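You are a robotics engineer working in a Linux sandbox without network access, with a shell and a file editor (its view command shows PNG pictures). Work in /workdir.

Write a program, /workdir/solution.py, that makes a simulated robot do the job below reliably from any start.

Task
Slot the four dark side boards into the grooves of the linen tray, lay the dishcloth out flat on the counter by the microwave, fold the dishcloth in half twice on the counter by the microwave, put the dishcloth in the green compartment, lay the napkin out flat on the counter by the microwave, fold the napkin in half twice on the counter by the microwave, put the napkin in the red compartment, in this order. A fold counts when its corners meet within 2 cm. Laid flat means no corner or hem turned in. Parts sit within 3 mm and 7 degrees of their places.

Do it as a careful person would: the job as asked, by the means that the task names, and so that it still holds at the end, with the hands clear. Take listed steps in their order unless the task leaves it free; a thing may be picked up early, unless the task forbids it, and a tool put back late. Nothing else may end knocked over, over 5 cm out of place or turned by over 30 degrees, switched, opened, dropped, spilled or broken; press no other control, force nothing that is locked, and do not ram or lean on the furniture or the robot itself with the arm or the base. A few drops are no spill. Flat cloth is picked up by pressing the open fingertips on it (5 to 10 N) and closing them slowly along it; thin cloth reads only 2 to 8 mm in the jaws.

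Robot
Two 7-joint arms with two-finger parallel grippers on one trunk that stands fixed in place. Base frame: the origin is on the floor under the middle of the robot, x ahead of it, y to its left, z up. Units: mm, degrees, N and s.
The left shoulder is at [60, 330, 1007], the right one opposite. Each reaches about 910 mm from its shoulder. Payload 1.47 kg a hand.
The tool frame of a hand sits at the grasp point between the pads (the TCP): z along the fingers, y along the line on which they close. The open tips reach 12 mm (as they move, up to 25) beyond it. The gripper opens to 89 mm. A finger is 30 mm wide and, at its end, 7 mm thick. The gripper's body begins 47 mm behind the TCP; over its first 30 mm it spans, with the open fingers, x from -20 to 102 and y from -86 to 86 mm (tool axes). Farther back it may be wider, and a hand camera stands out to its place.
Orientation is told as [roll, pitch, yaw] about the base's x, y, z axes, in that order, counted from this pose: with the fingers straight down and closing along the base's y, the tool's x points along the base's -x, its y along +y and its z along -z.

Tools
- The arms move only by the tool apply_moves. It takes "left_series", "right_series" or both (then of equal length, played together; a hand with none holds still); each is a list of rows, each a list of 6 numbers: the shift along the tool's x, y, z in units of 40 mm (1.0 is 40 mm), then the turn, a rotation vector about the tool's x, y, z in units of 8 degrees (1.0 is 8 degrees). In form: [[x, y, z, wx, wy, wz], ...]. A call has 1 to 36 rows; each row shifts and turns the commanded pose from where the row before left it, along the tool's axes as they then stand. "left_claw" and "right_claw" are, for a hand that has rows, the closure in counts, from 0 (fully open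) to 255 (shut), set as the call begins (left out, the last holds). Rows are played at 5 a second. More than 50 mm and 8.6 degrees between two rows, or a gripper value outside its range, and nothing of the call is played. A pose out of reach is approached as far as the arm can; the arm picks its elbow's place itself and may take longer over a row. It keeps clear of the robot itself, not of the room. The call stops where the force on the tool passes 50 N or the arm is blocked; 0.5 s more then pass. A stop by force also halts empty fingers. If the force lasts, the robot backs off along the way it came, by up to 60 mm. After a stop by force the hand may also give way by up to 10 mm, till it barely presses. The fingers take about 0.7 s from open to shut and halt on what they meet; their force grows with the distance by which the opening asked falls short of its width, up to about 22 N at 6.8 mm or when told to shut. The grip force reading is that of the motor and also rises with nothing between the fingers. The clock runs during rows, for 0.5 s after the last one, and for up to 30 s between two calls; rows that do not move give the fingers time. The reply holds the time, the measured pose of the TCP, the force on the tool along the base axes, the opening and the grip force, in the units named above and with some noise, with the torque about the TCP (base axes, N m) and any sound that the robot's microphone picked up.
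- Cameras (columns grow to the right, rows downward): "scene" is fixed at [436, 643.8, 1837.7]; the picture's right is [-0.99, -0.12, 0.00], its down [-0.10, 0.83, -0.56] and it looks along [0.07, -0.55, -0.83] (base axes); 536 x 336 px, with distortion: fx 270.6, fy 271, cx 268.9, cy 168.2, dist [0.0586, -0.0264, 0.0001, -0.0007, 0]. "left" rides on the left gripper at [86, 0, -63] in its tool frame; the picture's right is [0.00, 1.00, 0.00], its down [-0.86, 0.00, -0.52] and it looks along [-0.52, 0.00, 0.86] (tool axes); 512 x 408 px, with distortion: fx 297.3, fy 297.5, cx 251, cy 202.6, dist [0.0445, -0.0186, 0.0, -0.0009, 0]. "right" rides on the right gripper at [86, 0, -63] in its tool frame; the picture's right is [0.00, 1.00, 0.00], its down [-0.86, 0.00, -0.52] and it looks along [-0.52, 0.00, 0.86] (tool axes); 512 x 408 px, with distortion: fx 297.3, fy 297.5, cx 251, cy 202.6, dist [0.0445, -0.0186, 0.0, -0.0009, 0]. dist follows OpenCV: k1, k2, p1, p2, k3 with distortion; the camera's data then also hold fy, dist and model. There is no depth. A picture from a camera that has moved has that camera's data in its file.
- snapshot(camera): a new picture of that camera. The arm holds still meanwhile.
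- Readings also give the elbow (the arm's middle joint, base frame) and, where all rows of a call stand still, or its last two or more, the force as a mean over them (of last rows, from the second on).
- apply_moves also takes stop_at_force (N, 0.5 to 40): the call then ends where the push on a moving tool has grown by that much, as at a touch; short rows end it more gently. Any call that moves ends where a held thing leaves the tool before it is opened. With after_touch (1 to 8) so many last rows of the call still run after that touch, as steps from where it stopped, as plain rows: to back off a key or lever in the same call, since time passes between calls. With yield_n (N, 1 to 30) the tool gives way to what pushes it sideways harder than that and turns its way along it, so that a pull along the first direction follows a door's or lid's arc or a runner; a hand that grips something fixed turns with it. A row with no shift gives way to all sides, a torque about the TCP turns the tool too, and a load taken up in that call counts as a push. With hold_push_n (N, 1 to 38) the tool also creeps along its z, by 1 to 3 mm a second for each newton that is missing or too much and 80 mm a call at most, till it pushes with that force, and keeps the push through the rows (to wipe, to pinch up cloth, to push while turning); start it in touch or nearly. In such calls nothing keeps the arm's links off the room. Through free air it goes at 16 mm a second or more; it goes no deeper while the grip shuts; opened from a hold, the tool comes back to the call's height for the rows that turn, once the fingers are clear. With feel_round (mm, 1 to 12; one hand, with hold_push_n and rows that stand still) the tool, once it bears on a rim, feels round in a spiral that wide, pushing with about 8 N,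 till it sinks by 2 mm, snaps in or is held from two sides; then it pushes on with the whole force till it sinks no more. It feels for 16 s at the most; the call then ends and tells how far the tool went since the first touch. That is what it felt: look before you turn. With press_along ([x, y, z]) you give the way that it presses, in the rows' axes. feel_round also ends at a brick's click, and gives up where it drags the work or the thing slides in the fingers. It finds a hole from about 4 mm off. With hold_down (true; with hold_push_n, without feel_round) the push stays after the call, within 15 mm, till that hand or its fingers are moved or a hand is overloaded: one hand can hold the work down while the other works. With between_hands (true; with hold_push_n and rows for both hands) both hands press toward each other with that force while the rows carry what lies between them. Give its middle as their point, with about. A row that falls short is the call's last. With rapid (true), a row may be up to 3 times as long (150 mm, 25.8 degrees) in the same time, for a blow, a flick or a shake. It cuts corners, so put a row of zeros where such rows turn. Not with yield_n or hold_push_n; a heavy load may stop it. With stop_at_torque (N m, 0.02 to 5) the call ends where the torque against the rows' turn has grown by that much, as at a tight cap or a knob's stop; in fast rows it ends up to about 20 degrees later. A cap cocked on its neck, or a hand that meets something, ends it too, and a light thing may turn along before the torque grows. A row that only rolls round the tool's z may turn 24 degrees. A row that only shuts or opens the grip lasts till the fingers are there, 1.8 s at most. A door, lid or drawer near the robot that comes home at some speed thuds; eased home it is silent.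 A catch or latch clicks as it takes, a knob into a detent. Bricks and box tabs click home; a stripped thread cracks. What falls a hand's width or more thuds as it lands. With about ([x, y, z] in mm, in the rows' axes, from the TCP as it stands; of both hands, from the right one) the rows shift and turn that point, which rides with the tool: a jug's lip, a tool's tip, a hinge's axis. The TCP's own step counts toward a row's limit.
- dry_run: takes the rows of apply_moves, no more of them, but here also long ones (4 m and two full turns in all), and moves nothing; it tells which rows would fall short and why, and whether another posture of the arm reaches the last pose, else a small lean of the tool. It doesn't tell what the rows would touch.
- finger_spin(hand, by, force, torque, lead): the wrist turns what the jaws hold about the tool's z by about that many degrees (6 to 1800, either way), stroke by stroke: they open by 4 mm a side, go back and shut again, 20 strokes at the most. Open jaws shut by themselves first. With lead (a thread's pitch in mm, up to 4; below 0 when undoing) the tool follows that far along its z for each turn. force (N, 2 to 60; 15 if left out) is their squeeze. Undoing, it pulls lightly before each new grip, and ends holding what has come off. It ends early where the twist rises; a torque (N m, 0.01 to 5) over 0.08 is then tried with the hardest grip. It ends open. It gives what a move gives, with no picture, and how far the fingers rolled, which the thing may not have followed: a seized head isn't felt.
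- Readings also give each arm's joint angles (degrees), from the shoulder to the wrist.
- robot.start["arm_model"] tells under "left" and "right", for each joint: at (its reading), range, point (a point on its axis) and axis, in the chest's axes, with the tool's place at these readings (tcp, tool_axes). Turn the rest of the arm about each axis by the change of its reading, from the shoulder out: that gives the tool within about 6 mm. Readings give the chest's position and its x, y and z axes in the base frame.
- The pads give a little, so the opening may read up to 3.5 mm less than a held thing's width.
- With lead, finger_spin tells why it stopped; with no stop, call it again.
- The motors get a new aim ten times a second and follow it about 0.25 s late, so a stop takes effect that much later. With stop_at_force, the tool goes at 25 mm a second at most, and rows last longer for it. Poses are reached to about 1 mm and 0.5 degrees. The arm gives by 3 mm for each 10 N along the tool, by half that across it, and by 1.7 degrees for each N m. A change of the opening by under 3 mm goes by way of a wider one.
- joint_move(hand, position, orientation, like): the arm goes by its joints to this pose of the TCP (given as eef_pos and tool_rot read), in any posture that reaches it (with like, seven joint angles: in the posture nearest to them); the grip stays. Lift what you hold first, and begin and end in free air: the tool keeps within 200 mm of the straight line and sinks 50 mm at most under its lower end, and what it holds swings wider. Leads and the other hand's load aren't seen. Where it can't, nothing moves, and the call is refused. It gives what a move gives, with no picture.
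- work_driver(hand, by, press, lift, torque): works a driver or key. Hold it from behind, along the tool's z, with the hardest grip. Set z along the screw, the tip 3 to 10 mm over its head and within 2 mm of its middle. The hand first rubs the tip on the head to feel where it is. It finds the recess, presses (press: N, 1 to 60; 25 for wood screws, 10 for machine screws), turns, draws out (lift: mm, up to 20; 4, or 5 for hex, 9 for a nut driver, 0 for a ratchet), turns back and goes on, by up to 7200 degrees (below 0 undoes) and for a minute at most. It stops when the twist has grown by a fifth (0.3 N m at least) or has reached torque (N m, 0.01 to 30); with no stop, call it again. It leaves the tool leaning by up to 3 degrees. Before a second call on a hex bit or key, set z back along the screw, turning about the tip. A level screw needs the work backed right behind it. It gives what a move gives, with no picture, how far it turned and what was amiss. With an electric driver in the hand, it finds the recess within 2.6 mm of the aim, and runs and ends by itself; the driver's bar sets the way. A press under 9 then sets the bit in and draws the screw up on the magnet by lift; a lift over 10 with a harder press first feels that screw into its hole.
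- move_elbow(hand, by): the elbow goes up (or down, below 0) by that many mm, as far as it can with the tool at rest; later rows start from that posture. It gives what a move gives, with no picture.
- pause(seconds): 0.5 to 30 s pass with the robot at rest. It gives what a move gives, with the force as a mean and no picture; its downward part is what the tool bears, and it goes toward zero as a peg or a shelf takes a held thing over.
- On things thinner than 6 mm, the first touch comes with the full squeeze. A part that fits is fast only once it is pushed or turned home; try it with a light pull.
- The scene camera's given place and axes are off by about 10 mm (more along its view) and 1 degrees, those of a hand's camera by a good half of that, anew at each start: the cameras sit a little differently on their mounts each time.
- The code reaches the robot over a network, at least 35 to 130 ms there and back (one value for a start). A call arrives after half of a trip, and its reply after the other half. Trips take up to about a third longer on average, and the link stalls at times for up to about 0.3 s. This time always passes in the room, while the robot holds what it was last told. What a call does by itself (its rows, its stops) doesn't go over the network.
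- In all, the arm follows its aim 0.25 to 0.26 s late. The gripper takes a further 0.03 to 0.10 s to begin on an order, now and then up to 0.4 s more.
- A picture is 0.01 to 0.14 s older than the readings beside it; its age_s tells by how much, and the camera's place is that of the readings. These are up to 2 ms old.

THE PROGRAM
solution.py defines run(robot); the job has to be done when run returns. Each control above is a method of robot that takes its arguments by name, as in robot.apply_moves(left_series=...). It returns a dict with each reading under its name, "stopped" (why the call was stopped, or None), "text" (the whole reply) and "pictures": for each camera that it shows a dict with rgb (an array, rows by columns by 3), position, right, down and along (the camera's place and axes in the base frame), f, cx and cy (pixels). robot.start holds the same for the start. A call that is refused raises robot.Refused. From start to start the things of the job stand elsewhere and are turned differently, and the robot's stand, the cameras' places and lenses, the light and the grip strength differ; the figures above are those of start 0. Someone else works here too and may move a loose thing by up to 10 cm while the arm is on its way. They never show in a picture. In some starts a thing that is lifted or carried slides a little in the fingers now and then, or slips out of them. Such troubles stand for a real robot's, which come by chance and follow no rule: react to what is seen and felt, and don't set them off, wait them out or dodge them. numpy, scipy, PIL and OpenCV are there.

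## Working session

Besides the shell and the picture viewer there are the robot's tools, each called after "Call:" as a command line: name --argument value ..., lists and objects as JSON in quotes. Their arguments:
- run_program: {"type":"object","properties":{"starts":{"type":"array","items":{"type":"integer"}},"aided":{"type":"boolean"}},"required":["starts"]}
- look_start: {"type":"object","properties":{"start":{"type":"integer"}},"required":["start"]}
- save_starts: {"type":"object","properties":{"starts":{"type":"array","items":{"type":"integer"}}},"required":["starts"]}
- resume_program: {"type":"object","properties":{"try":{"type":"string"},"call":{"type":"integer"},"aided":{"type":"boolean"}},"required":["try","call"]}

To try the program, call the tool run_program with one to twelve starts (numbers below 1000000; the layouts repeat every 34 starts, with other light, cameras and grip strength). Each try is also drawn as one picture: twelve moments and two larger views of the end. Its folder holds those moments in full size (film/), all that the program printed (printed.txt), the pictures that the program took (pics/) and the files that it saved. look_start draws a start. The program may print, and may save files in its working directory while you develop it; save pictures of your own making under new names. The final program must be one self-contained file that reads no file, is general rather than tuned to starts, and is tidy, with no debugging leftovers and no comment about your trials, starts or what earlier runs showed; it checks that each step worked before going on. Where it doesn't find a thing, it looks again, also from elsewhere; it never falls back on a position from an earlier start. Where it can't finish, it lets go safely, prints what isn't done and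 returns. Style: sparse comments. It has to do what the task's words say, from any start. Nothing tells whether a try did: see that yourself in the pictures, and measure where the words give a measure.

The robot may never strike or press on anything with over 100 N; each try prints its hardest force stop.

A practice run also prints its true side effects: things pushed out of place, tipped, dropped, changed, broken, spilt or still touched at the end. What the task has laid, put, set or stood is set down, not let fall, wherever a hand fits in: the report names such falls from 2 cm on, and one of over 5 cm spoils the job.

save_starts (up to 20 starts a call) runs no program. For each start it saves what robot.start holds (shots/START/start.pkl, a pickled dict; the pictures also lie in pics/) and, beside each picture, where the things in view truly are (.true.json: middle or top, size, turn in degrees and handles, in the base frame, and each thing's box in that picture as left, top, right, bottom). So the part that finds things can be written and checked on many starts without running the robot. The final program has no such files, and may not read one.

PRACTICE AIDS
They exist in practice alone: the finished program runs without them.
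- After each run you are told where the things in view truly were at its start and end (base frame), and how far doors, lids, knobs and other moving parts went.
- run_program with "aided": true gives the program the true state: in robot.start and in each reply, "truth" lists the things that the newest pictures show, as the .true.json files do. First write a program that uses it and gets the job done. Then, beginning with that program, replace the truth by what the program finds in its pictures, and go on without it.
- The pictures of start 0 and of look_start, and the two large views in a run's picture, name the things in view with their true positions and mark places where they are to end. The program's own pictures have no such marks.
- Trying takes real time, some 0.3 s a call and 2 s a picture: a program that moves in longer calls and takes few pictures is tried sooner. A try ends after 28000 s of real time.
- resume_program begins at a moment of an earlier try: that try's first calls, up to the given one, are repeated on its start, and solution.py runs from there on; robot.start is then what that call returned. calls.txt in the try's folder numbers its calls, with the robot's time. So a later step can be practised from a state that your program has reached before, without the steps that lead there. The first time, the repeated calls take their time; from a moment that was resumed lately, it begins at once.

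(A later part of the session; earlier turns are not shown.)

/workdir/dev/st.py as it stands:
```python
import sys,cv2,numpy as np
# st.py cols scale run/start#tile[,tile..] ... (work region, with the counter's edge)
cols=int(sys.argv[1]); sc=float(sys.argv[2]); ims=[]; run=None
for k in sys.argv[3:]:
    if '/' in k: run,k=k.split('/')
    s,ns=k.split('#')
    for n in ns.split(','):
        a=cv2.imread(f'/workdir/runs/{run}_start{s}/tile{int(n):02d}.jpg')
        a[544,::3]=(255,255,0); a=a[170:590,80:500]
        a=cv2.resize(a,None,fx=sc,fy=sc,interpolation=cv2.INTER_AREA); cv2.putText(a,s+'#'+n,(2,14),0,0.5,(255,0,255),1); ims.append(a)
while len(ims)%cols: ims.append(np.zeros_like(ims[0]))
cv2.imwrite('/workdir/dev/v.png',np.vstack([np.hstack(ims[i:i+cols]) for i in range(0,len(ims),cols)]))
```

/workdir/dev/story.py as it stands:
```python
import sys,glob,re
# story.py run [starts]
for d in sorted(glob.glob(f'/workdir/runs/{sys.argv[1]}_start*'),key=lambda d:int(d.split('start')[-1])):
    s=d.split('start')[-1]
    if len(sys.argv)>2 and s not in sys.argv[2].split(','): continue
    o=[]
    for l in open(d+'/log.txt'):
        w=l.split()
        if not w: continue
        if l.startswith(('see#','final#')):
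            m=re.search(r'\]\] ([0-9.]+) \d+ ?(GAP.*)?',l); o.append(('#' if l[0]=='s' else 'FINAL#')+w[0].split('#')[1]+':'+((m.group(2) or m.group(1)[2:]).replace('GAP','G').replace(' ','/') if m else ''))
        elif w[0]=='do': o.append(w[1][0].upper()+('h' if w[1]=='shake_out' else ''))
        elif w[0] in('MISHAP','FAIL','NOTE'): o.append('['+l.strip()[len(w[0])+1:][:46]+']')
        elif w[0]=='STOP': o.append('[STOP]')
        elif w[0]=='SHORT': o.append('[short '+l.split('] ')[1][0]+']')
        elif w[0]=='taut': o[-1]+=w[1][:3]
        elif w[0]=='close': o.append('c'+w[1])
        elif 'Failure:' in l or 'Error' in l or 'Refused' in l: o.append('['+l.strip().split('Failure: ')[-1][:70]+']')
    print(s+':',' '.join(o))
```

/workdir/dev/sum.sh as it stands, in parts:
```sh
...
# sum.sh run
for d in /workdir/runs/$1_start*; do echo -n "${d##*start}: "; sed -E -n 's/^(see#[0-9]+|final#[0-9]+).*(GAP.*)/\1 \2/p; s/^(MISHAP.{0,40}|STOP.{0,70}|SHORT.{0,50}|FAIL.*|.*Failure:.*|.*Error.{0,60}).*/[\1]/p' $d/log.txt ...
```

Call:
run_program --starts '[2,7,15,22,26,34,35,37,39,48,56,67]' --aided true

```text
start 2: the program ran to its end; ended at 341 s after 213 calls; force stops 0; side effects: none; picture: runs/063_start2/film.png
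truly, at the start (base frame, mm): side board middle [497.0, -388.0, 942.0], turned 5.0 degrees; side board middle [500.0, -422.0, 942.0], turned 5.0 degrees; side board middle [503.0, -456.0, 942.0], turned 5.0 degrees; side board middle [505.0, -490.0, 942.0], turned 5.0 degrees; dishcloth middle [631.0, 150.0, 929.0], its own corners [[591.0, 243.0, 929.0], [699.0, 179.0, 911.0], [693.0, 146.0, 920.0], [516.0, 171.0, 911.0]], 26% lying open; counter by the microwave top [630.0, 250.0, 910.0], turned -90.0 degrees; green compartment top [502.0, -242.0, 926.0], turned -90.0 degrees; napkin middle [775.0, 393.0, 933.0], its own corners [[786.0, 369.0, 911.0], [751.0, 288.0, 913.0], [796.0, 324.0, 911.0], [776.0, 477.0, 911.0]], 20% lying open; red compartment top [502.0, -48.0, 926.0], turned -90.0 degrees; linen tray middle [505.0, -145.0, 933.0], turned -90.0 degrees; slotted rack middle [501.0, -439.0, 918.0], turned -85.0 degrees
truly, at the end (base frame, mm): side board middle [497.0, -388.0, 942.0], turned 5.0 degrees; side board middle [500.0, -422.0, 942.0], turned 5.0 degrees; side board middle [503.0, -456.0, 942.0], turned 5.0 degrees; side board middle [505.0, -490.0, 942.0], turned 5.0 degrees; dishcloth middle [491.0, -236.0, 930.0], its own corners [[421.0, -175.0, 939.0], [424.0, -177.0, 939.0], [419.0, -168.0, 927.0], [418.0, -170.0, 928.0]], 26% lying open; counter by the microwave top [630.0, 250.0, 910.0], turned -90.0 degrees; green compartment top [502.0, -242.0, 926.0], turned -90.0 degrees; napkin middle [775.0, 393.0, 933.0], its own corners [[786.0, 369.0, 911.0], [751.0, 288.0, 913.0], [796.0, 324.0, 911.0], [776.0, 477.0, 911.0]], 20% lying open; red compartment top [502.0, -48.0, 926.0], turned -90.0 degrees; linen tray middle [505.0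, -145.0, 933.0], turned -90.0 degrees; slotted rack middle [501.0, -439.0, 918.0], turned -85.0 degrees; cheddar strip middle [457.0, -572.0, 920.0], turned -2.0 degrees; cheddar strip middle [553.0, -572.0, 920.0], turned 2.0 degrees; bread slice middle [712.0, -269.0, 928.0]; bread slice middle [710.0, -113.0, 928.0]; ham strip middle [457.0, -644.0, 921.0], turned -2.0 degrees
truly, parts that move: left cabinet drawer slides from 0 (shut) to 475 (open) mm: 0 at the start, 0 to 0 on the way, 0 at the end; microwave door turns from 0 (shut) to 100 (open) degrees: 0 at the start, 0 to 0 on the way, 0 at the end; microwave power dial turns from 0 (shut) to 180 (open) degrees: 180 at the start, 180 to 180 on the way, 180 at the end; middle cabinet drawer slides from 0 (shut) to 475 (open) mm: 0 at the start, 0 to 0 on the way, 0 at the end

start 7: the program ran to its end; ended at 314 s after 182 calls; force stops 0; side effects: none; picture: runs/063_start7/film.png
truly, at the start (base frame, mm): side board middle [539.0, -344.0, 942.0], turned -2.0 degrees; side board middle [538.0, -378.0, 942.0], turned -2.0 degrees; side board middle [537.0, -412.0, 942.0], turned -2.0 degrees; side board middle [536.0, -446.0, 942.0], turned -2.0 degrees; dishcloth middle [681.0, 200.0, 929.0], its own corners [[641.0, 293.0, 929.0], [749.0, 229.0, 911.0], [743.0, 196.0, 920.0], [566.0, 221.0, 911.0]], 26% lying open; counter by the microwave top [680.0, 300.0, 910.0], turned -90.0 degrees; green compartment top [552.0, -192.0, 926.0], turned -90.0 degrees; napkin middle [825.0, 443.0, 933.0], its own corners [[836.0, 419.0, 911.0], [801.0, 338.0, 913.0], [846.0, 374.0, 911.0], [826.0, 527.0, 911.0]], 20% lying open; red compartment top [552.0, 2.0, 926.0], turned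 -90.0 degrees; linen tray middle [555.0, -95.0, 933.0], turned -90.0 degrees; slotted rack middle [538.0, -395.0, 918.0], turned -92.0 degrees
truly, at the end (base frame, mm): side board middle [539.0, -344.0, 942.0], turned -2.0 degrees; side board middle [538.0, -378.0, 942.0], turned -2.0 degrees; side board middle [537.0, -412.0, 942.0], turned -2.0 degrees; side board middle [536.0, -446.0, 942.0], turned -2.0 degrees; dishcloth middle [571.0, 216.0, 913.0], its own corners [[425.0, 271.0, 920.0], [439.0, 292.0, 914.0], [723.0, 275.0, 919.0], [704.0, 280.0, 914.0]], 52% lying open; counter by the microwave top [680.0, 300.0, 910.0], turned -90.0 degrees; green compartment top [552.0, -192.0, 926.0], turned -90.0 degrees; napkin middle [825.0, 443.0, 933.0], its own corners [[836.0, 419.0, 911.0], [801.0, 338.0, 913.0], [846.0, 374.0, 911.0], [826.0, 527.0, 911.0]], 20% lying open; red compartment top [552.0, 2.0, 926.0], turned -90.0 degrees; slotted rack middle [538.0, -395.0, 918.0], turned -92.0 degrees; cheddar strip middle [507.0, -522.0, 920.0], turned -2.0 degrees; cheddar strip middle [603.0, -522.0, 920.0], turned 2.0 degrees; ham strip middle [507.0, -594.0, 921.0], turned -2.0 degrees; filling tray middle [555.0, -630.0, 914.0], turned -90.0 degrees; linen tray middle [555.0, -95.0, 933.0], turned -90.0 degrees; bread slice middle [762.0, -219.0, 928.0]
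truly, parts that move: left cabinet drawer slides from 0 (shut) to 475 (open) mm: 0 at the start, 0 to 0 on the way, 0 at the end; microwave door turns from 0 (shut) to 100 (open) degrees: 0 at the start, 0 to 0 on the way, 0 at the end; microwave timer dial turns from 0 (shut) to 300 (open) degrees: 0 at the start, 0 to 0 on the way, 0 at the end; microwave power dial turns from 0 (shut) to 180 (open) degrees: 180 at the start, 180 to 180 on the way, 180 at the end

start 15: the program ran to its end; ended at 358 s after 225 calls; force stops 0; side effects: none; picture: runs/063_start15/film.png
truly, at the start (base frame, mm): side board middle [441.0, -349.0, 942.0], turned -3.0 degrees; side board middle [439.0, -383.0, 942.0], turned -3.0 degrees; side board middle [437.0, -417.0, 942.0], turned -3.0 degrees; side board middle [435.0, -451.0, 942.0], turned -3.0 degrees; dishcloth middle [581.0, 200.0, 929.0], its own corners [[541.0, 293.0, 929.0], [649.0, 229.0, 911.0], [643.0, 196.0, 920.0], [466.0, 221.0, 911.0]], 26% lying open; counter by the microwave top [580.0, 300.0, 910.0], turned -90.0 degrees; green compartment top [452.0, -192.0, 926.0], turned -90.0 degrees; napkin middle [725.0, 443.0, 933.0], its own corners [[736.0, 419.0, 911.0], [701.0, 338.0, 913.0], [746.0, 374.0, 911.0], [726.0, 527.0, 911.0]], 20% lying open; red compartment top [452.0, 2.0, 926.0], turned -90.0 degrees; linen tray middle [455.0, -95.0, 933.0], turned -90.0 degrees; slotted rack middle [438.0, -400.0, 918.0], turned -93.0 degrees; bread slice middle [662.0, -219.0, 928.0]; bread slice middle [660.0, -63.0, 928.0]; plastic board middle [720.0, -140.0, 915.0], turned -90.0 degrees
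truly, at the end (base frame, mm): side board middle [441.0, -349.0, 942.0], turned -3.0 degrees; side board middle [439.0, -383.0, 942.0], turned -3.0 degrees; side board middle [437.0, -417.0, 942.0], turned -3.0 degrees; side board middle [435.0, -451.0, 942.0], turned -3.0 degrees; dishcloth middle [445.0, -189.0, 930.0], its own corners [[376.0, -123.0, 936.0], [379.0, -125.0, 937.0], [374.0, -124.0, 927.0], [373.0, -128.0, 928.0]], 27% lying open; counter by the microwave top [580.0, 300.0, 910.0], turned -90.0 degrees; green compartment top [452.0, -192.0, 926.0], turned -90.0 degrees; napkin middle [725.0, 443.0, 933.0], its own corners [[736.0, 419.0, 911.0], [701.0, 338.0, 913.0], [746.0, 374.0, 911.0], [726.0, 527.0, 911.0]], 20% lying open; red compartment top [452.0, 2.0, 926.0], turned -90.0 degrees; linen tray middle [455.0, -95.0, 933.0], turned -90.0 degrees; slotted rack middle [438.0, -400.0, 918.0], turned -93.0 degrees; cheddar strip middle [503.0, -522.0, 920.0], turned 2.0 degrees; cheddar strip middle [407.0, -522.0, 920.0], turned -2.0 degrees; ham strip middle [503.0, -594.0, 921.0], turned 2.0 degrees; ham strip middle [407.0, -594.0, 921.0], turned -2.0 degrees; bread slice middle [660.0, -63.0, 928.0]
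truly, parts that move: left cabinet drawer slides from 0 (shut) to 475 (open) mm: 0 at the start, 0 to 0 on the way, 0 at the end; microwave door turns from 0 (shut) to 100 (open) degrees: 0 at the start, 0 to 0 on the way, 0 at the end; microwave timer dial turns from 0 (shut) to 300 (open) degrees: 0 at the start, 0 to 0 on the way, 0 at the end; microwave power dial turns from 0 (shut) to 180 (open) degrees: 180 at the start, 180 to 180 on the way, 180 at the end; middle cabinet drawer slides from 0 (shut) to 475 (open) mm: 0 at the start, 0 to 0 on the way, 0 at the end

start 22: the program ran to its end; ended at 370 s after 225 calls; force stops 0; side effects: none; picture: runs/063_start22/film.png
truly, at the start (base frame, mm): side board middle [503.0, -395.0, 942.0], turned -1.0 degrees; side board middle [502.0, -429.0, 942.0], turned -1.0 degrees; side board middle [501.0, -463.0, 942.0], turned -1.0 degrees; side board middle [500.0, -497.0, 942.0], turned -1.0 degrees; dishcloth middle [631.0, 150.0, 929.0], its own corners [[591.0, 243.0, 929.0], [699.0, 179.0, 911.0], [693.0, 146.0, 920.0], [516.0, 171.0, 911.0]], 26% lying open; counter by the microwave top [630.0, 250.0, 910.0], turned -90.0 degrees; green compartment top [502.0, -242.0, 926.0], turned -90.0 degrees; napkin middle [775.0, 393.0, 933.0], its own corners [[786.0, 369.0, 911.0], [751.0, 288.0, 913.0], [796.0, 324.0, 911.0], [776.0, 477.0, 911.0]], 20% lying open; red compartment top [502.0, -48.0, 926.0], turned -90.0 degrees; linen tray middle [505.0, -145.0, 933.0], turned -90.0 degrees; slotted rack middle [501.0, -446.0, 918.0], turned -91.0 degrees; bread slice middle [712.0, -269.0, 928.0]; cheddar strip middle [457.0, -572.0, 920.0], turned -2.0 degrees; bread slice middle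 [710.0, -113.0, 928.0]; cheddar strip middle [553.0, -572.0, 920.0], turned 2.0 degrees; middle cabinet drawer middle [592.0, -365.0, 778.0], slid to 0.0 (shut 0.0, open 475.0)
truly, at the end (base frame, mm): side board middle [503.0, -395.0, 942.0], turned -1.0 degrees; side board middle [502.0, -429.0, 942.0], turned -1.0 degrees; side board middle [501.0, -463.0, 942.0], turned -1.0 degrees; side board middle [500.0, -497.0, 942.0], turned -1.0 degrees; dishcloth middle [497.0, -238.0, 931.0], its own corners [[426.0, -177.0, 938.0], [426.0, -177.0, 929.0], [423.0, -181.0, 929.0], [427.0, -176.0, 936.0]], 26% lying open; counter by the microwave top [630.0, 250.0, 910.0], turned -90.0 degrees; green compartment top [502.0, -242.0, 926.0], turned -90.0 degrees; napkin middle [775.0, 393.0, 933.0], its own corners [[786.0, 369.0, 911.0], [749.0, 288.0, 912.0], [796.0, 324.0, 911.0], [776.0, 477.0, 910.0]], 20% lying open; red compartment top [502.0, -48.0, 926.0], turned -90.0 degrees; linen tray middle [505.0, -145.0, 933.0], turned -90.0 degrees; slotted rack middle [501.0, -446.0, 918.0], turned -91.0 degrees; cheddar strip middle [457.0, -572.0, 920.0], turned -2.0 degrees; cheddar strip middle [553.0, -572.0, 920.0], turned 2.0 degrees; bread slice middle [710.0, -113.0, 928.0]; bread slice middle [712.0, -269.0, 928.0]; ham strip middle [457.0, -644.0, 921.0], turned -2.0 degrees
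truly, parts that move: middle cabinet drawer slides from 0 (shut) to 475 (open) mm: 0 at the start, 0 to 0 on the way, 0 at the end; microwave door turns from 0 (shut) to 100 (open) degrees: 0 at the start, 0 to 0 on the way, 0 at the end; microwave timer dial turns from 0 (shut) to 300 (open) degrees: 0 at the start, 0 to 0 on the way, 0 at the end; microwave power dial turns from 0 (shut) to 180 (open) degrees: 180 at the start, 180 to 180 on the way, 180 at the end; left cabinet drawer slides from 0 (shut) to 475 (open) mm: 0 at the start, 0 to 0 on the way, 0 at the end

start 26: the program ran to its end; ended at 334 s after 206 calls; force stops 0; side effects: none; picture: runs/063_start26/film.png
truly, at the start (base frame, mm): side board middle [509.0, -403.0, 942.0], turned 0.0 degrees; side board middle [509.0, -437.0, 942.0], turned 0.0 degrees; side board middle [509.0, -471.0, 942.0], turned 0.0 degrees; side board middle [509.0, -505.0, 942.0], turned 0.0 degrees; dishcloth middle [631.0, 150.0, 929.0], its own corners [[591.0, 243.0, 929.0], [698.0, 179.0, 911.0], [693.0, 146.0, 920.0], [516.0, 171.0, 911.0]], 26% lying open; counter by the microwave top [630.0, 250.0, 910.0], turned -90.0 degrees; green compartment top [502.0, -242.0, 926.0], turned -90.0 degrees; napkin middle [775.0, 393.0, 933.0], its own corners [[786.0, 369.0, 911.0], [751.0, 288.0, 913.0], [796.0, 324.0, 911.0], [776.0, 477.0, 911.0]], 20% lying open; red compartment top [502.0, -48.0, 926.0], turned -90.0 degrees; linen tray middle [505.0, -145.0, 933.0], turned -90.0 degrees; slotted rack middle [509.0, -454.0, 918.0], turned -90.0 degrees
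truly, at the end (base frame, mm): side board middle [509.0, -403.0, 942.0], turned 0.0 degrees; side board middle [509.0, -437.0, 942.0], turned 0.0 degrees; side board middle [509.0, -471.0, 942.0], turned 0.0 degrees; side board middle [509.0, -505.0, 942.0], turned 0.0 degrees; dishcloth middle [494.0, -241.0, 931.0], its own corners [[422.0, -182.0, 936.0], [425.0, -182.0, 937.0], [422.0, -177.0, 927.0], [422.0, -177.0, 929.0]], 25% lying open; counter by the microwave top [630.0, 250.0, 910.0], turned -90.0 degrees; green compartment top [502.0, -242.0, 926.0], turned -90.0 degrees; napkin middle [775.0, 393.0, 933.0], its own corners [[786.0, 369.0, 911.0], [751.0, 287.0, 912.0], [797.0, 324.0, 911.0], [776.0, 477.0, 911.0]], 20% lying open; red compartment top [502.0, -48.0, 926.0], turned -90.0 degrees; linen tray middle [505.0, -145.0, 933.0], turned -90.0 degrees; slotted rack middle [509.0, -454.0, 918.0], turned -90.0 degrees; cheddar strip middle [457.0, -572.0, 920.0], turned -2.0 degrees; cheddar strip middle [553.0, -572.0, 920.0], turned 2.0 degrees; bread slice middle [710.0, -113.0, 928.0]; bread slice middle [712.0, -269.0, 928.0]; ham strip middle [457.0, -644.0, 921.0], turned -2.0 degrees
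truly, parts that move: left cabinet drawer slides from 0 (shut) to 475 (open) mm: 0 at the start, 0 to 0 on the way, 0 at the end; microwave door turns from 0 (shut) to 100 (open) degrees: 0 at the start, 0 to 0 on the way, 0 at the end; microwave timer dial turns from 0 (shut) to 300 (open) degrees: 0 at the start, 0 to 0 on the way, 0 at the end; microwave power dial turns from 0 (shut) to 180 (open) degrees: 180 at the start, 180 to 180 on the way, 180 at the end; middle cabinet drawer slides from 0 (shut) to 475 (open) mm: 0 at the start, 0 to 0 on the way, 0 at the end

start 34: the program ran to its end; ended at 249 s after 155 calls; force stops 0; side effects: none; picture: runs/063_start34/film.png
truly, at the start (base frame, mm): side board middle [509.0, -393.0, 942.0], turned -4.0 degrees; side board middle [506.0, -427.0, 942.0], turned -4.0 degrees; side board middle [504.0, -461.0, 942.0], turned -4.0 degrees; side board middle [501.0, -495.0, 942.0], turned -4.0 degrees; dishcloth middle [631.0, 150.0, 929.0], its own corners [[591.0, 243.0, 929.0], [698.0, 179.0, 911.0], [693.0, 146.0, 920.0], [516.0, 171.0, 911.0]], 26% lying open; counter by the microwave top [630.0, 250.0, 910.0], turned -90.0 degrees; green compartment top [502.0, -242.0, 926.0], turned -90.0 degrees; napkin middle [775.0, 393.0, 933.0], its own corners [[786.0, 369.0, 911.0], [751.0, 288.0, 913.0], [796.0, 324.0, 911.0], [776.0, 477.0, 911.0]], 20% lying open; red compartment top [502.0, -48.0, 926.0], turned -90.0 degrees; linen tray middle [505.0, -145.0, 933.0], turned -90.0 degrees; slotted rack middle [505.0, -444.0, 918.0], turned -94.0 degrees
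truly, at the end (base frame, mm): side board middle [509.0, -393.0, 942.0], turned -4.0 degrees; side board middle [506.0, -427.0, 942.0], turned -4.0 degrees; side board middle [504.0, -461.0, 942.0], turned -4.0 degrees; side board middle [501.0, -495.0, 942.0], turned -4.0 degrees; dishcloth middle [503.0, -241.0, 930.0], its own corners [[433.0, -175.0, 936.0], [436.0, -176.0, 936.0], [435.0, -173.0, 938.0], [436.0, -175.0, 931.0]], 26% lying open; counter by the microwave top [630.0, 250.0, 910.0], turned -90.0 degrees; green compartment top [502.0, -242.0, 926.0], turned -90.0 degrees; napkin middle [775.0, 393.0, 933.0], its own corners [[786.0, 369.0, 911.0], [751.0, 288.0, 913.0], [796.0, 324.0, 911.0], [776.0, 477.0, 911.0]], 20% lying open; red compartment top [502.0, -48.0, 926.0], turned -90.0 degrees; linen tray middle [505.0, -145.0, 933.0], turned -90.0 degrees; slotted rack middle [505.0, -444.0, 918.0], turned -94.0 degrees; cheddar strip middle [457.0, -572.0, 920.0], turned -2.0 degrees; cheddar strip middle [553.0, -572.0, 920.0], turned 2.0 degrees; bread slice middle [710.0, -113.0, 928.0]; bread slice middle [712.0, -269.0, 928.0]; ham strip middle [457.0, -644.0, 921.0], turned -2.0 degrees
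truly, parts that move: left cabinet drawer slides from 0 (shut) to 475 (open) mm: 0 at the start, 0 to 0 on the way, 0 at the end; microwave door turns from 0 (shut) to 100 (open) degrees: 0 at the start, 0 to 0 on the way, 0 at the end; microwave timer dial turns from 0 (shut) to 300 (open) degrees: 0 at the start, 0 to 0 on the way, 0 at the end; microwave power dial turns from 0 (shut) to 180 (open) degrees: 180 at the start, 180 to 180 on the way, 180 at the end; middle cabinet drawer slides from 0 (shut) to 475 (open) mm: 0 at the start, 0 to 0 on the way, 0 at the end

start 35: the program ran to its end; ended at 260 s after 156 calls; force stops 0; side effects: none; picture: runs/063_start35/film.png
truly, at the start (base frame, mm): side board middle [502.0, -380.0, 942.0], turned -3.0 degrees; side board middle [500.0, -414.0, 942.0], turned -3.0 degrees; side board middle [498.0, -448.0, 942.0], turned -3.0 degrees; side board middle [496.0, -482.0, 942.0], turned -3.0 degrees; dishcloth middle [631.0, 150.0, 929.0], its own corners [[591.0, 243.0, 929.0], [699.0, 179.0, 911.0], [693.0, 146.0, 920.0], [516.0, 171.0, 911.0]], 26% lying open; counter by the microwave top [630.0, 250.0, 910.0], turned -90.0 degrees; green compartment top [502.0, -242.0, 926.0], turned -90.0 degrees; napkin middle [775.0, 393.0, 933.0], its own corners [[786.0, 369.0, 911.0], [751.0, 288.0, 913.0], [796.0, 324.0, 911.0], [776.0, 477.0, 911.0]], 20% lying open; red compartment top [502.0, -48.0, 926.0], turned -90.0 degrees; ham strip middle [457.0, -644.0, 921.0], turned -2.0 degrees; cheddar strip middle [457.0, -572.0, 920.0], turned -2.0 degrees; tomato slice middle [457.0, -716.0, 921.0], turned -2.0 degrees; filling tray middle [505.0, -680.0, 914.0], turned -90.0 degrees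; mozzarella slice middle [457.0, -788.0, 921.0], turned -2.0 degrees; ham strip middle [553.0, -644.0, 921.0], turned 2.0 degrees; cheddar strip middle [553.0, -572.0, 920.0], turned 2.0 degrees
truly, at the end (base frame, mm): side board middle [502.0, -380.0, 942.0], turned -3.0 degrees; side board middle [500.0, -414.0, 942.0], turned -3.0 degrees; side board middle [498.0, -448.0, 942.0], turned -3.0 degrees; side board middle [496.0, -482.0, 942.0], turned -3.0 degrees; dishcloth middle [498.0, -240.0, 930.0], its own corners [[423.0, -178.0, 930.0], [428.0, -177.0, 933.0], [430.0, -172.0, 927.0], [430.0, -173.0, 929.0]], 27% lying open; counter by the microwave top [630.0, 250.0, 910.0], turned -90.0 degrees; green compartment top [502.0, -242.0, 926.0], turned -90.0 degrees; napkin middle [775.0, 393.0, 933.0], its own corners [[786.0, 369.0, 911.0], [751.0, 288.0, 913.0], [796.0, 324.0, 911.0], [776.0, 477.0, 911.0]], 20% lying open; red compartment top [502.0, -48.0, 926.0], turned -90.0 degrees; linen tray middle [505.0, -145.0, 933.0], turned -90.0 degrees; slotted rack middle [499.0, -431.0, 918.0], turned -93.0 degrees; cheddar strip middle [457.0, -572.0, 920.0], turned -2.0 degrees; cheddar strip middle [553.0, -572.0, 920.0], turned 2.0 degrees; bread slice middle [710.0, -113.0, 928.0]; bread slice middle [712.0, -269.0, 928.0]; ham strip middle [457.0, -644.0, 921.0], turned -2.0 degrees
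truly, parts that move: microwave door turns from 0 (shut) to 100 (open) degrees: 0 at the start, 0 to 0 on the way, 0 at the end; microwave power dial turns from 0 (shut) to 180 (open) degrees: 180 at the start, 180 to 180 on the way, 180 at the end; left cabinet drawer slides from 0 (shut) to 475 (open) mm: 0 at the start, 0 to 0 on the way, 0 at the end; middle cabinet drawer slides from 0 (shut) to 475 (open) mm: 0 at the start, 0 to 0 on the way, 0 at the end

start 37: the program ran to its end; ended at 233 s after 127 calls; force stops 0; side effects: none; picture: runs/063_start37/film.png
truly, at the start (base frame, mm): side board middle [530.0, -336.0, 942.0], turned 5.0 degrees; side board middle [533.0, -370.0, 942.0], turned 5.0 degrees; side board middle [536.0, -404.0, 942.0], turned 5.0 degrees; side board middle [539.0, -438.0, 942.0], turned 5.0 degrees; dishcloth middle [681.0, 200.0, 929.0], its own corners [[641.0, 293.0, 929.0], [749.0, 229.0, 911.0], [743.0, 196.0, 920.0], [566.0, 221.0, 911.0]], 26% lying open; counter by the microwave top [680.0, 300.0, 910.0], turned -90.0 degrees; green compartment top [552.0, -192.0, 926.0], turned -90.0 degrees; napkin middle [825.0, 443.0, 933.0], its own corners [[836.0, 419.0, 911.0], [801.0, 338.0, 913.0], [846.0, 374.0, 911.0], [826.0, 527.0, 911.0]], 20% lying open; red compartment top [552.0, 2.0, 926.0], turned -90.0 degrees; linen tray middle [555.0, -95.0, 933.0], turned -90.0 degrees; slotted rack middle [535.0, -387.0, 918.0], turned -85.0 degrees
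truly, at the end (base frame, mm): side board middle [530.0, -336.0, 942.0], turned 5.0 degrees; side board middle [533.0, -370.0, 942.0], turned 5.0 degrees; side board middle [536.0, -404.0, 942.0], turned 5.0 degrees; side board middle [539.0, -438.0, 942.0], turned 5.0 degrees; dishcloth middle [605.0, 252.0, 924.0], its own corners [[510.0, 279.0, 911.0], [500.0, 344.0, 915.0], [615.0, 264.0, 911.0], [712.0, 220.0, 911.0]], 31% lying open; counter by the microwave top [680.0, 300.0, 910.0], turned -90.0 degrees; green compartment top [552.0, -192.0, 926.0], turned -90.0 degrees; napkin middle [825.0, 443.0, 933.0], its own corners [[836.0, 419.0, 911.0], [801.0, 338.0, 913.0], [846.0, 374.0, 911.0], [826.0, 527.0, 911.0]], 20% lying open; red compartment top [552.0, 2.0, 926.0], turned -90.0 degrees; slotted rack middle [535.0, -387.0, 918.0], turned -85.0 degrees; cheddar strip middle [507.0, -522.0, 920.0], turned -2.0 degrees; cheddar strip middle [603.0, -522.0, 920.0], turned 2.0 degrees; ham strip middle [507.0, -594.0, 921.0], turned -2.0 degrees; ham strip middle [603.0, -594.0, 921.0], turned 2.0 degrees; filling tray middle [555.0, -630.0, 914.0], turned -90.0 degrees; tomato slice middle [507.0, -666.0, 921.0], turned -2.0 degrees
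truly, parts that move: left cabinet drawer slides from 0 (shut) to 475 (open) mm: 0 at the start, 0 to 0 on the way, 0 at the end; microwave door turns from 0 (shut) to 100 (open) degrees: 0 at the start, 0 to 0 on the way, 0 at the end; microwave power dial turns from 0 (shut) to 180 (open) degrees: 180 at the start, 180 to 180 on the way, 180 at the end

start 39: the program ran to its end; ended at 222 s after 129 calls; force stops 0; side effects: none; picture: runs/063_start39/film.png
truly, at the start (base frame, mm): side board middle [451.0, -331.0, 942.0], turned 4.0 degrees; side board middle [454.0, -365.0, 942.0], turned 4.0 degrees; side board middle [456.0, -399.0, 942.0], turned 4.0 degrees; side board middle [458.0, -433.0, 942.0], turned 4.0 degrees; dishcloth middle [581.0, 200.0, 929.0], its own corners [[541.0, 293.0, 929.0], [649.0, 229.0, 911.0], [643.0, 196.0, 920.0], [466.0, 221.0, 911.0]], 26% lying open; counter by the microwave top [580.0, 300.0, 910.0], turned -90.0 degrees; green compartment top [452.0, -192.0, 926.0], turned -90.0 degrees; napkin middle [725.0, 443.0, 933.0], its own corners [[736.0, 419.0, 911.0], [701.0, 338.0, 913.0], [746.0, 374.0, 911.0], [726.0, 527.0, 911.0]], 20% lying open; red compartment top [452.0, 2.0, 926.0], turned -90.0 degrees; linen tray middle [455.0, -95.0, 933.0], turned -90.0 degrees; slotted rack middle [455.0, -382.0, 918.0], turned -86.0 degrees
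truly, at the end (base frame, mm): side board middle [451.0, -331.0, 942.0], turned 4.0 degrees; side board middle [454.0, -365.0, 942.0], turned 4.0 degrees; side board middle [456.0, -399.0, 942.0], turned 4.0 degrees; side board middle [458.0, -433.0, 942.0], turned 4.0 degrees; dishcloth middle [520.0, 315.0, 913.0], its own corners [[587.0, 231.0, 918.0], [448.0, 158.0, 911.0], [356.0, 418.0, 911.0], [604.0, 456.0, 911.0]], 83% lying open; counter by the microwave top [580.0, 300.0, 910.0], turned -90.0 degrees; green compartment top [452.0, -192.0, 926.0], turned -90.0 degrees; napkin middle [725.0, 443.0, 933.0], its own corners [[736.0, 419.0, 911.0], [701.0, 338.0, 913.0], [746.0, 374.0, 911.0], [726.0, 527.0, 911.0]], 20% lying open; red compartment top [452.0, 2.0, 926.0], turned -90.0 degrees; slotted rack middle [455.0, -382.0, 918.0], turned -86.0 degrees; cheddar strip middle [407.0, -522.0, 920.0], turned -2.0 degrees; cheddar strip middle [503.0, -522.0, 920.0], turned 2.0 degrees; ham strip middle [407.0, -594.0, 921.0], turned -2.0 degrees; ham strip middle [503.0, -594.0, 921.0], turned 2.0 degrees; filling tray middle [455.0, -630.0, 914.0], turned -90.0 degrees; high heat spatula middle [750.0, -405.0, 926.0], turned 177.0 degrees
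truly, parts that move: left cabinet drawer slides from 0 (shut) to 475 (open) mm: 0 at the start, 0 to 0 on the way, 0 at the end; microwave door turns from 0 (shut) to 100 (open) degrees: 0 at the start, 0 to 0 on the way, 0 at the end; microwave timer dial turns from 0 (shut) to 300 (open) degrees: 0 at the start, 0 to 0 on the way, 0 at the end; microwave power dial turns from 0 (shut) to 180 (open) degrees: 180 at the start, 180 to 180 on the way, 180 at the end; microwave turntable turns from 0 (shut) to 90 (open) degrees: 0 at the start, 0 to 0 on the way, 0 at the end

start 48: the program ran to its end; ended at 250 s after 156 calls; force stops 0; side effects: none; picture: runs/063_start48/film.png
truly, at the start (base frame, mm): side board middle [454.0, -439.0, 942.0], turned 5.0 degrees; side board middle [457.0, -473.0, 942.0], turned 5.0 degrees; side board middle [460.0, -507.0, 942.0], turned 5.0 degrees; side board middle [463.0, -540.0, 942.0], turned 5.0 degrees; dishcloth middle [581.0, 100.0, 929.0], its own corners [[541.0, 193.0, 929.0], [648.0, 129.0, 911.0], [643.0, 96.0, 920.0], [466.0, 121.0, 911.0]], 26% lying open; counter by the microwave top [580.0, 200.0, 910.0], turned -90.0 degrees; green compartment top [452.0, -292.0, 926.0], turned -90.0 degrees; napkin middle [725.0, 343.0, 933.0], its own corners [[736.0, 319.0, 911.0], [701.0, 238.0, 913.0], [746.0, 274.0, 911.0], [726.0, 427.0, 911.0]], 20% lying open; red compartment top [452.0, -98.0, 926.0], turned -90.0 degrees; linen tray middle [455.0, -195.0, 933.0], turned -90.0 degrees; slotted rack middle [458.0, -490.0, 918.0], turned -85.0 degrees; left cabinet drawer middle [542.0, 155.0, 778.0], slid to 0.0 (shut 0.0, open 475.0); bread slice middle [660.0, -163.0, 928.0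]
truly, at the end (base frame, mm): side board middle [454.0, -439.0, 942.0], turned 5.0 degrees; side board middle [457.0, -473.0, 942.0], turned 5.0 degrees; side board middle [460.0, -507.0, 942.0], turned 5.0 degrees; side board middle [463.0, -540.0, 942.0], turned 5.0 degrees; dishcloth middle [447.0, -294.0, 931.0], its own corners [[380.0, -227.0, 936.0], [383.0, -226.0, 938.0], [383.0, -220.0, 940.0], [383.0, -226.0, 932.0]], 27% lying open; green compartment top [452.0, -292.0, 926.0], turned -90.0 degrees; red compartment top [452.0, -98.0, 926.0], turned -90.0 degrees; linen tray middle [455.0, -195.0, 933.0], turned -90.0 degrees; slotted rack middle [458.0, -490.0, 918.0], turned -85.0 degrees; bread slice middle [662.0, -319.0, 928.0]; bread slice middle [660.0, -163.0, 928.0]; cheddar strip middle [503.0, -622.0, 920.0], turned 2.0 degrees; cheddar strip middle [407.0, -622.0, 920.0], turned -2.0 degrees; high heat spatula middle [750.0, -505.0, 926.0], turned 177.0 degrees; plastic board middle [720.0, -240.0, 915.0], turned -90.0 degrees; ham strip middle [407.0, -694.0, 921.0], turned -2.0 degrees
truly, parts that move: left cabinet drawer slides from 0 (shut) to 475 (open) mm: 0 at the start, 0 to 0 on the way, 0 at the end; microwave door turns from 0 (shut) to 100 (open) degrees: 0 at the start, 0 to 0 on the way, 0 at the end; microwave timer dial turns from 0 (shut) to 300 (open) degrees: 0 at the start, 0 to 0 on the way, 0 at the end; microwave power dial turns from 0 (shut) to 180 (open) degrees: 180 at the start, 180 to 180 on the way, 180 at the end; middle cabinet drawer slides from 0 (shut) to 475 (open) mm: 0 at the start, 0 to 0 on the way, 0 at the end

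start 56: the program ran to its end; ended at 267 s after 160 calls; force stops 0; side effects: none; picture: runs/063_start56/film.png
truly, at the start (base frame, mm): side board middle [503.0, -395.0, 942.0], turned -1.0 degrees; side board middle [502.0, -429.0, 942.0], turned -1.0 degrees; side board middle [501.0, -463.0, 942.0], turned -1.0 degrees; side board middle [500.0, -497.0, 942.0], turned -1.0 degrees; dishcloth middle [631.0, 150.0, 929.0], its own corners [[591.0, 243.0, 929.0], [699.0, 179.0, 911.0], [693.0, 146.0, 920.0], [516.0, 171.0, 911.0]], 26% lying open; counter by the microwave top [630.0, 250.0, 910.0], turned -90.0 degrees; green compartment top [502.0, -242.0, 926.0], turned -90.0 degrees; napkin middle [775.0, 393.0, 933.0], its own corners [[786.0, 369.0, 911.0], [751.0, 288.0, 913.0], [796.0, 324.0, 911.0], [776.0, 477.0, 911.0]], 20% lying open; red compartment top [502.0, -48.0, 926.0], turned -90.0 degrees; linen tray middle [505.0, -145.0, 933.0], turned -90.0 degrees; slotted rack middle [501.0, -446.0, 918.0], turned -91.0 degrees
truly, at the end (base frame, mm): side board middle [503.0, -395.0, 942.0], turned -1.0 degrees; side board middle [502.0, -429.0, 942.0], turned -1.0 degrees; side board middle [501.0, -463.0, 942.0], turned -1.0 degrees; side board middle [500.0, -497.0, 942.0], turned -1.0 degrees; dishcloth middle [587.0, 297.0, 913.0], its own corners [[670.0, 432.0, 911.0], [729.0, 168.0, 911.0], [460.0, 151.0, 923.0], [448.0, 430.0, 911.0]], 91% lying open; counter by the microwave top [630.0, 250.0, 910.0], turned -90.0 degrees; green compartment top [502.0, -242.0, 926.0], turned -90.0 degrees; napkin middle [775.0, 393.0, 933.0], its own corners [[786.0, 369.0, 911.0], [750.0, 288.0, 913.0], [796.0, 324.0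, 911.0], [776.0, 477.0, 911.0]], 20% lying open; red compartment top [502.0, -48.0, 926.0], turned -90.0 degrees; slotted rack middle [501.0, -446.0, 918.0], turned -91.0 degrees; cheddar strip middle [457.0, -572.0, 920.0], turned -2.0 degrees; cheddar strip middle [553.0, -572.0, 920.0], turned 2.0 degrees; ham strip middle [457.0, -644.0, 921.0], turned -2.0 degrees; linen tray middle [505.0, -145.0, 933.0], turned -90.0 degrees; ham strip middle [553.0, -644.0, 921.0], turned 2.0 degrees; bread slice middle [712.0, -269.0, 928.0]
truly, parts that move: left cabinet drawer slides from 0 (shut) to 475 (open) mm: 0 at the start, 0 to 0 on the way, 0 at the end; microwave timer dial turns from 0 (shut) to 300 (open) degrees: 0 at the start, 0 to 0 on the way, 0 at the end; microwave door turns from 0 (shut) to 100 (open) degrees: 0 at the start, 0 to 0 on the way, 0 at the end; microwave power dial turns from 0 (shut) to 180 (open) degrees: 180 at the start, 180 to 180 on the way, 180 at the end

start 67: the program ran to its end; ended at 369 s after 248 calls; force stops 0; side effects: none; picture: runs/063_start67/film.png
truly, at the start (base frame, mm): side board middle [516.0, -280.0, 942.0], turned 2.0 degrees; side board middle [517.0, -314.0, 942.0], turned 2.0 degrees; side board middle [518.0, -348.0, 942.0], turned 2.0 degrees; side board middle [520.0, -382.0, 942.0], turned 2.0 degrees; dishcloth middle [631.0, 250.0, 929.0], its own corners [[591.0, 343.0, 929.0], [699.0, 279.0, 911.0], [693.0, 246.0, 920.0], [516.0, 271.0, 911.0]], 26% lying open; counter by the microwave top [630.0, 350.0, 910.0], turned -90.0 degrees; green compartment top [502.0, -142.0, 926.0], turned -90.0 degrees; napkin middle [775.0, 493.0, 933.0], its own corners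 [[786.0, 469.0, 911.0], [751.0, 388.0, 913.0], [796.0, 424.0, 911.0], [776.0, 577.0, 911.0]], 20% lying open; red compartment top [502.0, 52.0, 926.0], turned -90.0 degrees; linen tray middle [505.0, -45.0, 933.0], turned -90.0 degrees; slotted rack middle [518.0, -331.0, 918.0], turned -88.0 degrees; bread slice middle [712.0, -169.0, 928.0]; bread slice middle [710.0, -13.0, 928.0]; cheddar strip middle [457.0, -472.0, 920.0], turned -2.0 degrees
truly, at the end (base frame, mm): side board middle [516.0, -280.0, 942.0], turned 2.0 degrees; side board middle [517.0, -314.0, 942.0], turned 2.0 degrees; side board middle [518.0, -348.0, 942.0], turned 2.0 degrees; side board middle [520.0, -382.0, 942.0], turned 2.0 degrees; dishcloth middle [492.0, -144.0, 931.0], its own corners [[416.0, -86.0, 933.0], [423.0, -81.0, 939.0], [425.0, -78.0, 940.0], [421.0, -82.0, 930.0]], 26% lying open; counter by the microwave top [630.0, 350.0, 910.0], turned -90.0 degrees; green compartment top [502.0, -142.0, 926.0], turned -90.0 degrees; napkin middle [775.0, 493.0, 933.0], its own corners [[786.0, 469.0, 911.0], [751.0, 388.0, 913.0], [796.0, 424.0, 911.0], [776.0, 577.0, 911.0]], 20% lying open; red compartment top [502.0, 52.0, 926.0], turned -90.0 degrees; linen tray middle [505.0, -45.0, 933.0], turned -90.0 degrees; cheddar strip middle [457.0, -472.0, 920.0], turned -2.0 degrees; slotted rack middle [518.0, -331.0, 918.0], turned -88.0 degrees; cheddar strip middle [553.0, -472.0, 920.0], turned 2.0 degrees; ham strip middle [457.0, -544.0, 921.0], turned -2.0 degrees; ham strip middle [553.0, -544.0, 921.0], turned 2.0 degrees; filling tray middle [505.0, -580.0, 914.0], turned -90.0 degrees
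truly, parts that move: left cabinet drawer slides from 0 (shut) to 475 (open) mm: 0 at the start, 0 to 0 on the way, 0 at the end; microwave door turns from 0 (shut) to 100 (open) degrees: 0 at the start, 0 to 0 on the way, 0 at the end; microwave power dial turns from 0 (shut) to 180 (open) degrees: 180 at the start, 180 to 180 on the way, 180 at the end; middle cabinet drawer slides from 0 (shut) to 475 (open) mm: 0 at the start, 0 to 0 on the way, 0 at the end
```

```bash
cd /workdir; python3 dev/story.py 063 | cut -c1-600; python3 dev/sc.py 063 | cut -c1-200
```

```text
2: #1:26 D #2:31 D #3:36 D #4:62 S310 #5:76 D #6:76 S301 #7:96 I I #8:98 I I #9:99 #10:G2/7/8 #11:G2/3/7 [0] #13:G4/21 [0] [in 0.93 83] FINAL#14:G4/15
7: #1:26 D #2:30 S310 #3:46 S310 #4:43 D #5:48 S285 #6:73 S292 #7:75 S288 #8:95 I I #9:99 I [STOP] I #10:97 #11:G2/22/24 #12:G2/20/25 [untidy 0.92] #13:G2/20/25 [enough]
15: #1:26 D #2:30 D #3:36 D #4:48 D #5:50 S310 #6:78 D #7:79 S304 #8:97 I I #9:99 I [STOP] I #10:99 #11:G2/9/11 #12:G2/5/6 [0] #14:G4/15 [0] [in 0.95 79] FINAL#15:G4/11
22: #1:26 D #2:29 S290 #3:42 D #4:46 D #5:46 S297 #6:76 S288 #7:95 I I [STOP] I #8:97 I I #9:98 #10:G2/6/13 #11:G2/3/9 [0] #13:G4/8 [0] [in 0.93 81] FINAL#14:G4/10
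26: #1:26 D #2:30 S271 #3:37 D #4:37 S303 #5:81 S301 #6:96 I I #7:97 I I #8:98 #9:G2/9/10 #10:G2/5/9 [0] #12:G4/15 [0] [in 0.92 80] FINAL#13:G4/11
34: #1:26 D #2:70 S301 #3:99 I I #4:00 I I #5:00 #6:G2/5/11 #7:G2/4/8 [0] #9:G4/9 [0] [in 0.95 75] FINAL#10:G4/7
35: #1:26 D #2:59 S [flips -1 1]310 #3:99 I I [STOP] #4:00 I I #5:00 #6:G2/8/14 #7:G2/4/6 [0] #9:G4/12 [0] [in 0.94 79] FINAL#10:G4/9
37: #1:26 D #2:30 S310 #3:51 S310 #4:50 S310 #5:49 S310 #6:48 S310 #7:42 Sh #8:30 D #9:31 [enough]
39: #1:26 D #2:59 S [flips -1 1]290 [the cloth slipped out] #3:64 S310 #4:67 D #5:79 S310 #6:78 S [STOP] [short l] [short r] [STOP] [the left hand fell short] [STOP] #7:79 D #8:85 S283 #9:83 [enough]
48: #1:26 D #2:72 S300 #3:98 I I #4:99 I I #5:00 #6:G2/5/9 #7:G2/5/6 [0] #9:G4/10 [0] [in 0.95 81] FINAL#10:G4/10
56: #1:26 D #2:29 S310 #3:35 S310 #4:39 D #5:42 S282 #6:74 D #7:79 S310 #8:94 I I #9:92 I I #10:91 [enough]
67: #1:26 D #2:59 S D #3:64 D #4:78 S S [flips -1 1]275 #5:98 I I [STOP] #6:99 I I #7:00 #8:G2/8/9 #9:G2/2/4 [STOP] [stopped in row 1 (right hand): the held thing ] #10:G2/3/4 #11:G2/3/4 [1033] [a layer was missed] #12:G2/4/17 #13:G2/4/16 [0] #15:G4/10 [0] [in 0.94 82] FINAL#16:G4/13

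15#12 13,-22,2 19,-24,3 h20(0)/19(0) > -15,1,19 -13,0,19 [3.8,3.3] stay 0
15#14 29,2,16 33,0,16 28,1,1 29,-4,3 h20(0)/19(0) > -15,-1,23 -15,-3,24 -13,-6,19 -15,-7,21 [4.5,4.6] stay 0
2#11 15,-25,5 22,-28,5 h20(0)/19(0) > -16,-3,21 -16,-5,22 [2.6,2.8] stay 0
2#13 38,-1,19 37,-3,20 34,7,1 34,5,3 h20(0)/19(0) > -16,0,24 -16,-3,25 -15,5,20 -16,3,23 [4.2,4.5] stay 0
22#11 16,-26,5 14,-25,7 h20(0)/18(0) > -13,-1,13 -15,1,19 [4.3,2.3] stay 0
22#13 33,-4,9 29,-5,10 34,-5,3 28,-8,3 h20(0)/19(0) > -10,0,16 -13,0,21 -8,-3,11 -12,-7,16 [4.9,3.9] stay 0
26#10 12,-26,6 21,-24,4 h20(0)/20(0) > -13,-3,19 -9,-1,16 [2.8,2.9] stay 0
26#12 26,-18,14 33,-16,13 24,-14,1 27,-14,2 h20(0)/19(0) > -15,-7,24 -11,-5,21 -13,-3,20 -13,-3,20 [4.5,4.6] stay 0
34#7 21,-17,4 18,-14,6 h20(0)/19(0) > -12,-2,18 -15,2,23 [2.5,2.3] stay 0
34#9 36,-11,11 34,-8,14 39,-11,6 35,-9,10 h20(0)/19(0) > -7,-2,14 -9,1,17 -5,-2,9 -8,-1,14 [3.5,4.8] stay 0
35#7 15,-26,1 19,-25,3 h20(0)/21(0) > -16,-2,22 -14,0,21 [2.8,9.0] stay 0
35#9 20,-12,2 25,-10,5 29,-4,1 30,-7,3 h20(0)/19(0) > -15,-6,21 -12,-4,20 -6,1,10 -7,0,11 [3.5,4.4] stay 0
48#7 26,-15,4 25,-10,5 h20(0)/19(0) > -11,-4,19 -12,2,22 [3.0,2.6] stay 0
48#9 29,-11,13 28,-5,14 32,-12,7 28,-11,11 h20(0)/19(0) > -11,-10,17 -11,-4,19 -8,-12,11 -10,-11,16 [4.2,5.1] stay 0
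67#11 25,0,2 26,3,3 h24(0)/23(0) > -16,-29,7 -24,-2,25 [8.8,7.9] stay 1033
67#13 16,-18,15 12,-3,21 h17(0)/17(0) > -11,-2,18 -13,2,22 [2.4,11.1] stay 0
67#15 32,-14,10 33,-10,11 33,-17,4 28,-18,7 h20(0)/19(0) > -13,-8,20 -12,-3,20 -10,-11,15 -15,-13,21 [4.0,4.8] stay 0
```

```bash
cd /workdir && for s in 2 7 15 22 26 37 56 34 35 39 48 67; do echo -n "$s "; grep -m1 "do drag" runs/063_start$s/log.txt | tr '\n' ' '; grep -m1 "^shut" runs/063_start$s/log.txt | sed 's/.*rt [0-9]* //; s/ q .*//' | tr '\n' ' '; grep "^see#2 " runs/063_start$s/log.txt | cut -d' ' -f5-7; done; sed -n '/see#8/,/see#12/p' runs/063_start7/log.txt | grep -v untw | cut -c1-170; python3 dev/st.py 6 0.48 063/7#1,2,9,10,11 063/34#2 063/37#3,4,5,6 063/56#8,10
```

```text
2   do drag 0.35 [[595.0, 236.0], -1.0, 1.0] [617.2, 219.8, 938.2, 210.8, 3.7, -4.5] F [1.9, 1.1, 9.2] w 5.00 7.80 [[390, 411, 911],
7   do drag 0.33 [[645.0, 286.0], -1.0, 1.0] [668.8, 271.0, 940.3, 211.3, 3.7, -4.0] F [-0.4, 2.3, 12.3] w 7.50 10.90 [[441, 449, 914],
15   do drag 0.34 [[547.0, 286.0], -1.0, 1.0] [570.9, 266.3, 938.4, 212.7, 1.6, -2.2] F [0.1, 1.1, 9.1] w 4.10 28.00 [[329, 432, 911],
22   do drag 0.32 [[596.0, 237.0], -1.0, 1.0] [620.7, 220.1, 941.0, 211.9, 3.8, -4.2] F [-0.9, 2.9, 13.2] w 6.50 14.40 [[390, 380, 923],
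26   do drag 0.34 [[596.0, 237.0], -1.0, 1.0] [617.6, 219.6, 941.0, 210.8, 3.1, -4.1] F [-0.7, 2.3, 12.6] w 6.50 12.00 [[383, 388, 911],
37   do drag 0.33 [[648.0, 287.0], -1.0, 1.0] [669.1, 272.4, 938.6, 210.5, 3.9, -4.8] F [-0.2, 1.3, 8.6] w 4.30 8.60 [[439, 450, 921],
56   do drag 0.32 [[596.0, 236.0], -1.0, 1.0] [619.8, 221.1, 939.5, 211.3, 4.5, -6.4] F [1.2, 1.2, 9.0] w 4.90 13.10 [[389, 385, 936],
34   do drag 0.31 [[519.0, 168.0], -1.0, 1.0] [537.5, 144.7, 936.0, 197.8, 0.8, -1.4] F [-0.1, 2.0, 8.5] w 2.70 13.50 [[675, 341, 915],
35   do drag 0.31 [[519.0, 168.0], -1.0, 1.0] [537.0, 145.5, 935.9, 197.1, 0.6, -1.4] F [-1.1, 2.1, 9.3] w 2.60 18.40 [[633, 316, 913],
39   do drag 0.31 [[469.0, 218.0], -1.0, 1.0] [487.1, 195.0, 935.9, 198.1, 0.9, -1.3] F [-1.0, 1.1, 8.4] w 2.80 13.10 [[581, 366, 913],
48   do drag 0.34 [[469.0, 118.0], -1.0, 1.0] [487.8, 96.6, 936.1, 197.7, 0.7, -1.3] F [-0.2, 3.0, 9.6] w 3.30 11.00 [[628, 291, 914],
67   do drag 0.32 [[519.0, 268.0], -1.0, 1.0] [538.2, 244.6, 935.9, 197.8, 0.8, -1.4] F [-0.1, 1.5, 8.4] w 3.70 8.80 [[634, 414, 913],
see#8 t 209.60 75111 [[452, 181, 920], [727, 195, 911], [727, 445, 918], [446, 459, 911]] 0.95 928 
  flat? 274 [268.0, 270.0] dent 5 [6, 6, 4, 8]
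  do iron -4.06 [[722.0, 192.0], -90.0]
  do iron -8.32 [[728.0, 454.0], 90.0]
see#9 t 235.20 76889 [[451, 181, 920], [730, 185, 911], [729, 456, 912], [446, 459, 911]] 0.99 920 
  flat? 277 [274.0, 275.0] dent 3 [5, 4, -1, 3]
  do iron 0.92 [[724.0, 187.0], 0.0]
STOP 247.30 stopped in row 3 (left hand): the held thing left the tool; the commanded pose is now the measured one
  do iron -3.31 [[728.0, 457.0], 0.0]
see#10 t 261.90 77381 [[451, 185, 921], [730, 183, 911], [736, 461, 911], [450, 460, 911]] 0.97 921 
  flat? 278 [273.0, 278.0] dent 3 [5, 4, 0, 2]
  ends [[590.1, 459.9], [589.7, 182.1]]
shut l t 276.30 rt 960 [590.9, 444.5, 936.1, 269.8, 0.6, 0.5] F [1.4, 0.0, 7.9] w 2.80 9.70 q [-20, 15, 8, 103, -3, 61, 80]
shut r t 276.30 rt 960 [588.5, 192.4, 939.4, -89.8, 0.1, 19.3] F [-1.0, 0.8, 8.0] w 4.20 9.80 q [25, 56, 36, 49, -16, 67, -42]
see#11 t 296.70 40206 [[426, 275, 919], [440, 295, 914], [723, 275, 918], [703, 285, 914]] 0.52 929 GAP2 22 24
  folded? [144.0, 300.0] 0.93
crease l t 304.50 rt 1030 [703.1, 135.4, 936.3, 180.3, 0.2, 0.0] F [0.0, 0.0, 3.7] w 0.00 19.80 q [4, 47, 25, 56, -18, 80, 25]
crease r t 304.50 rt 1030 [443.8, 141.7, 935.9, -179.9, -0.0, 15.9] F [0.6, -0.1, 0.8] w 0.00 20.30 q [29, 21, 21, 101, 4, 48, 46]
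see#12 t 312.10 40259 [[425, 271, 920], [439, 292, 914], [723, 275, 919], [704, 280, 914]] 0.52 926 GAP2 20 25
```

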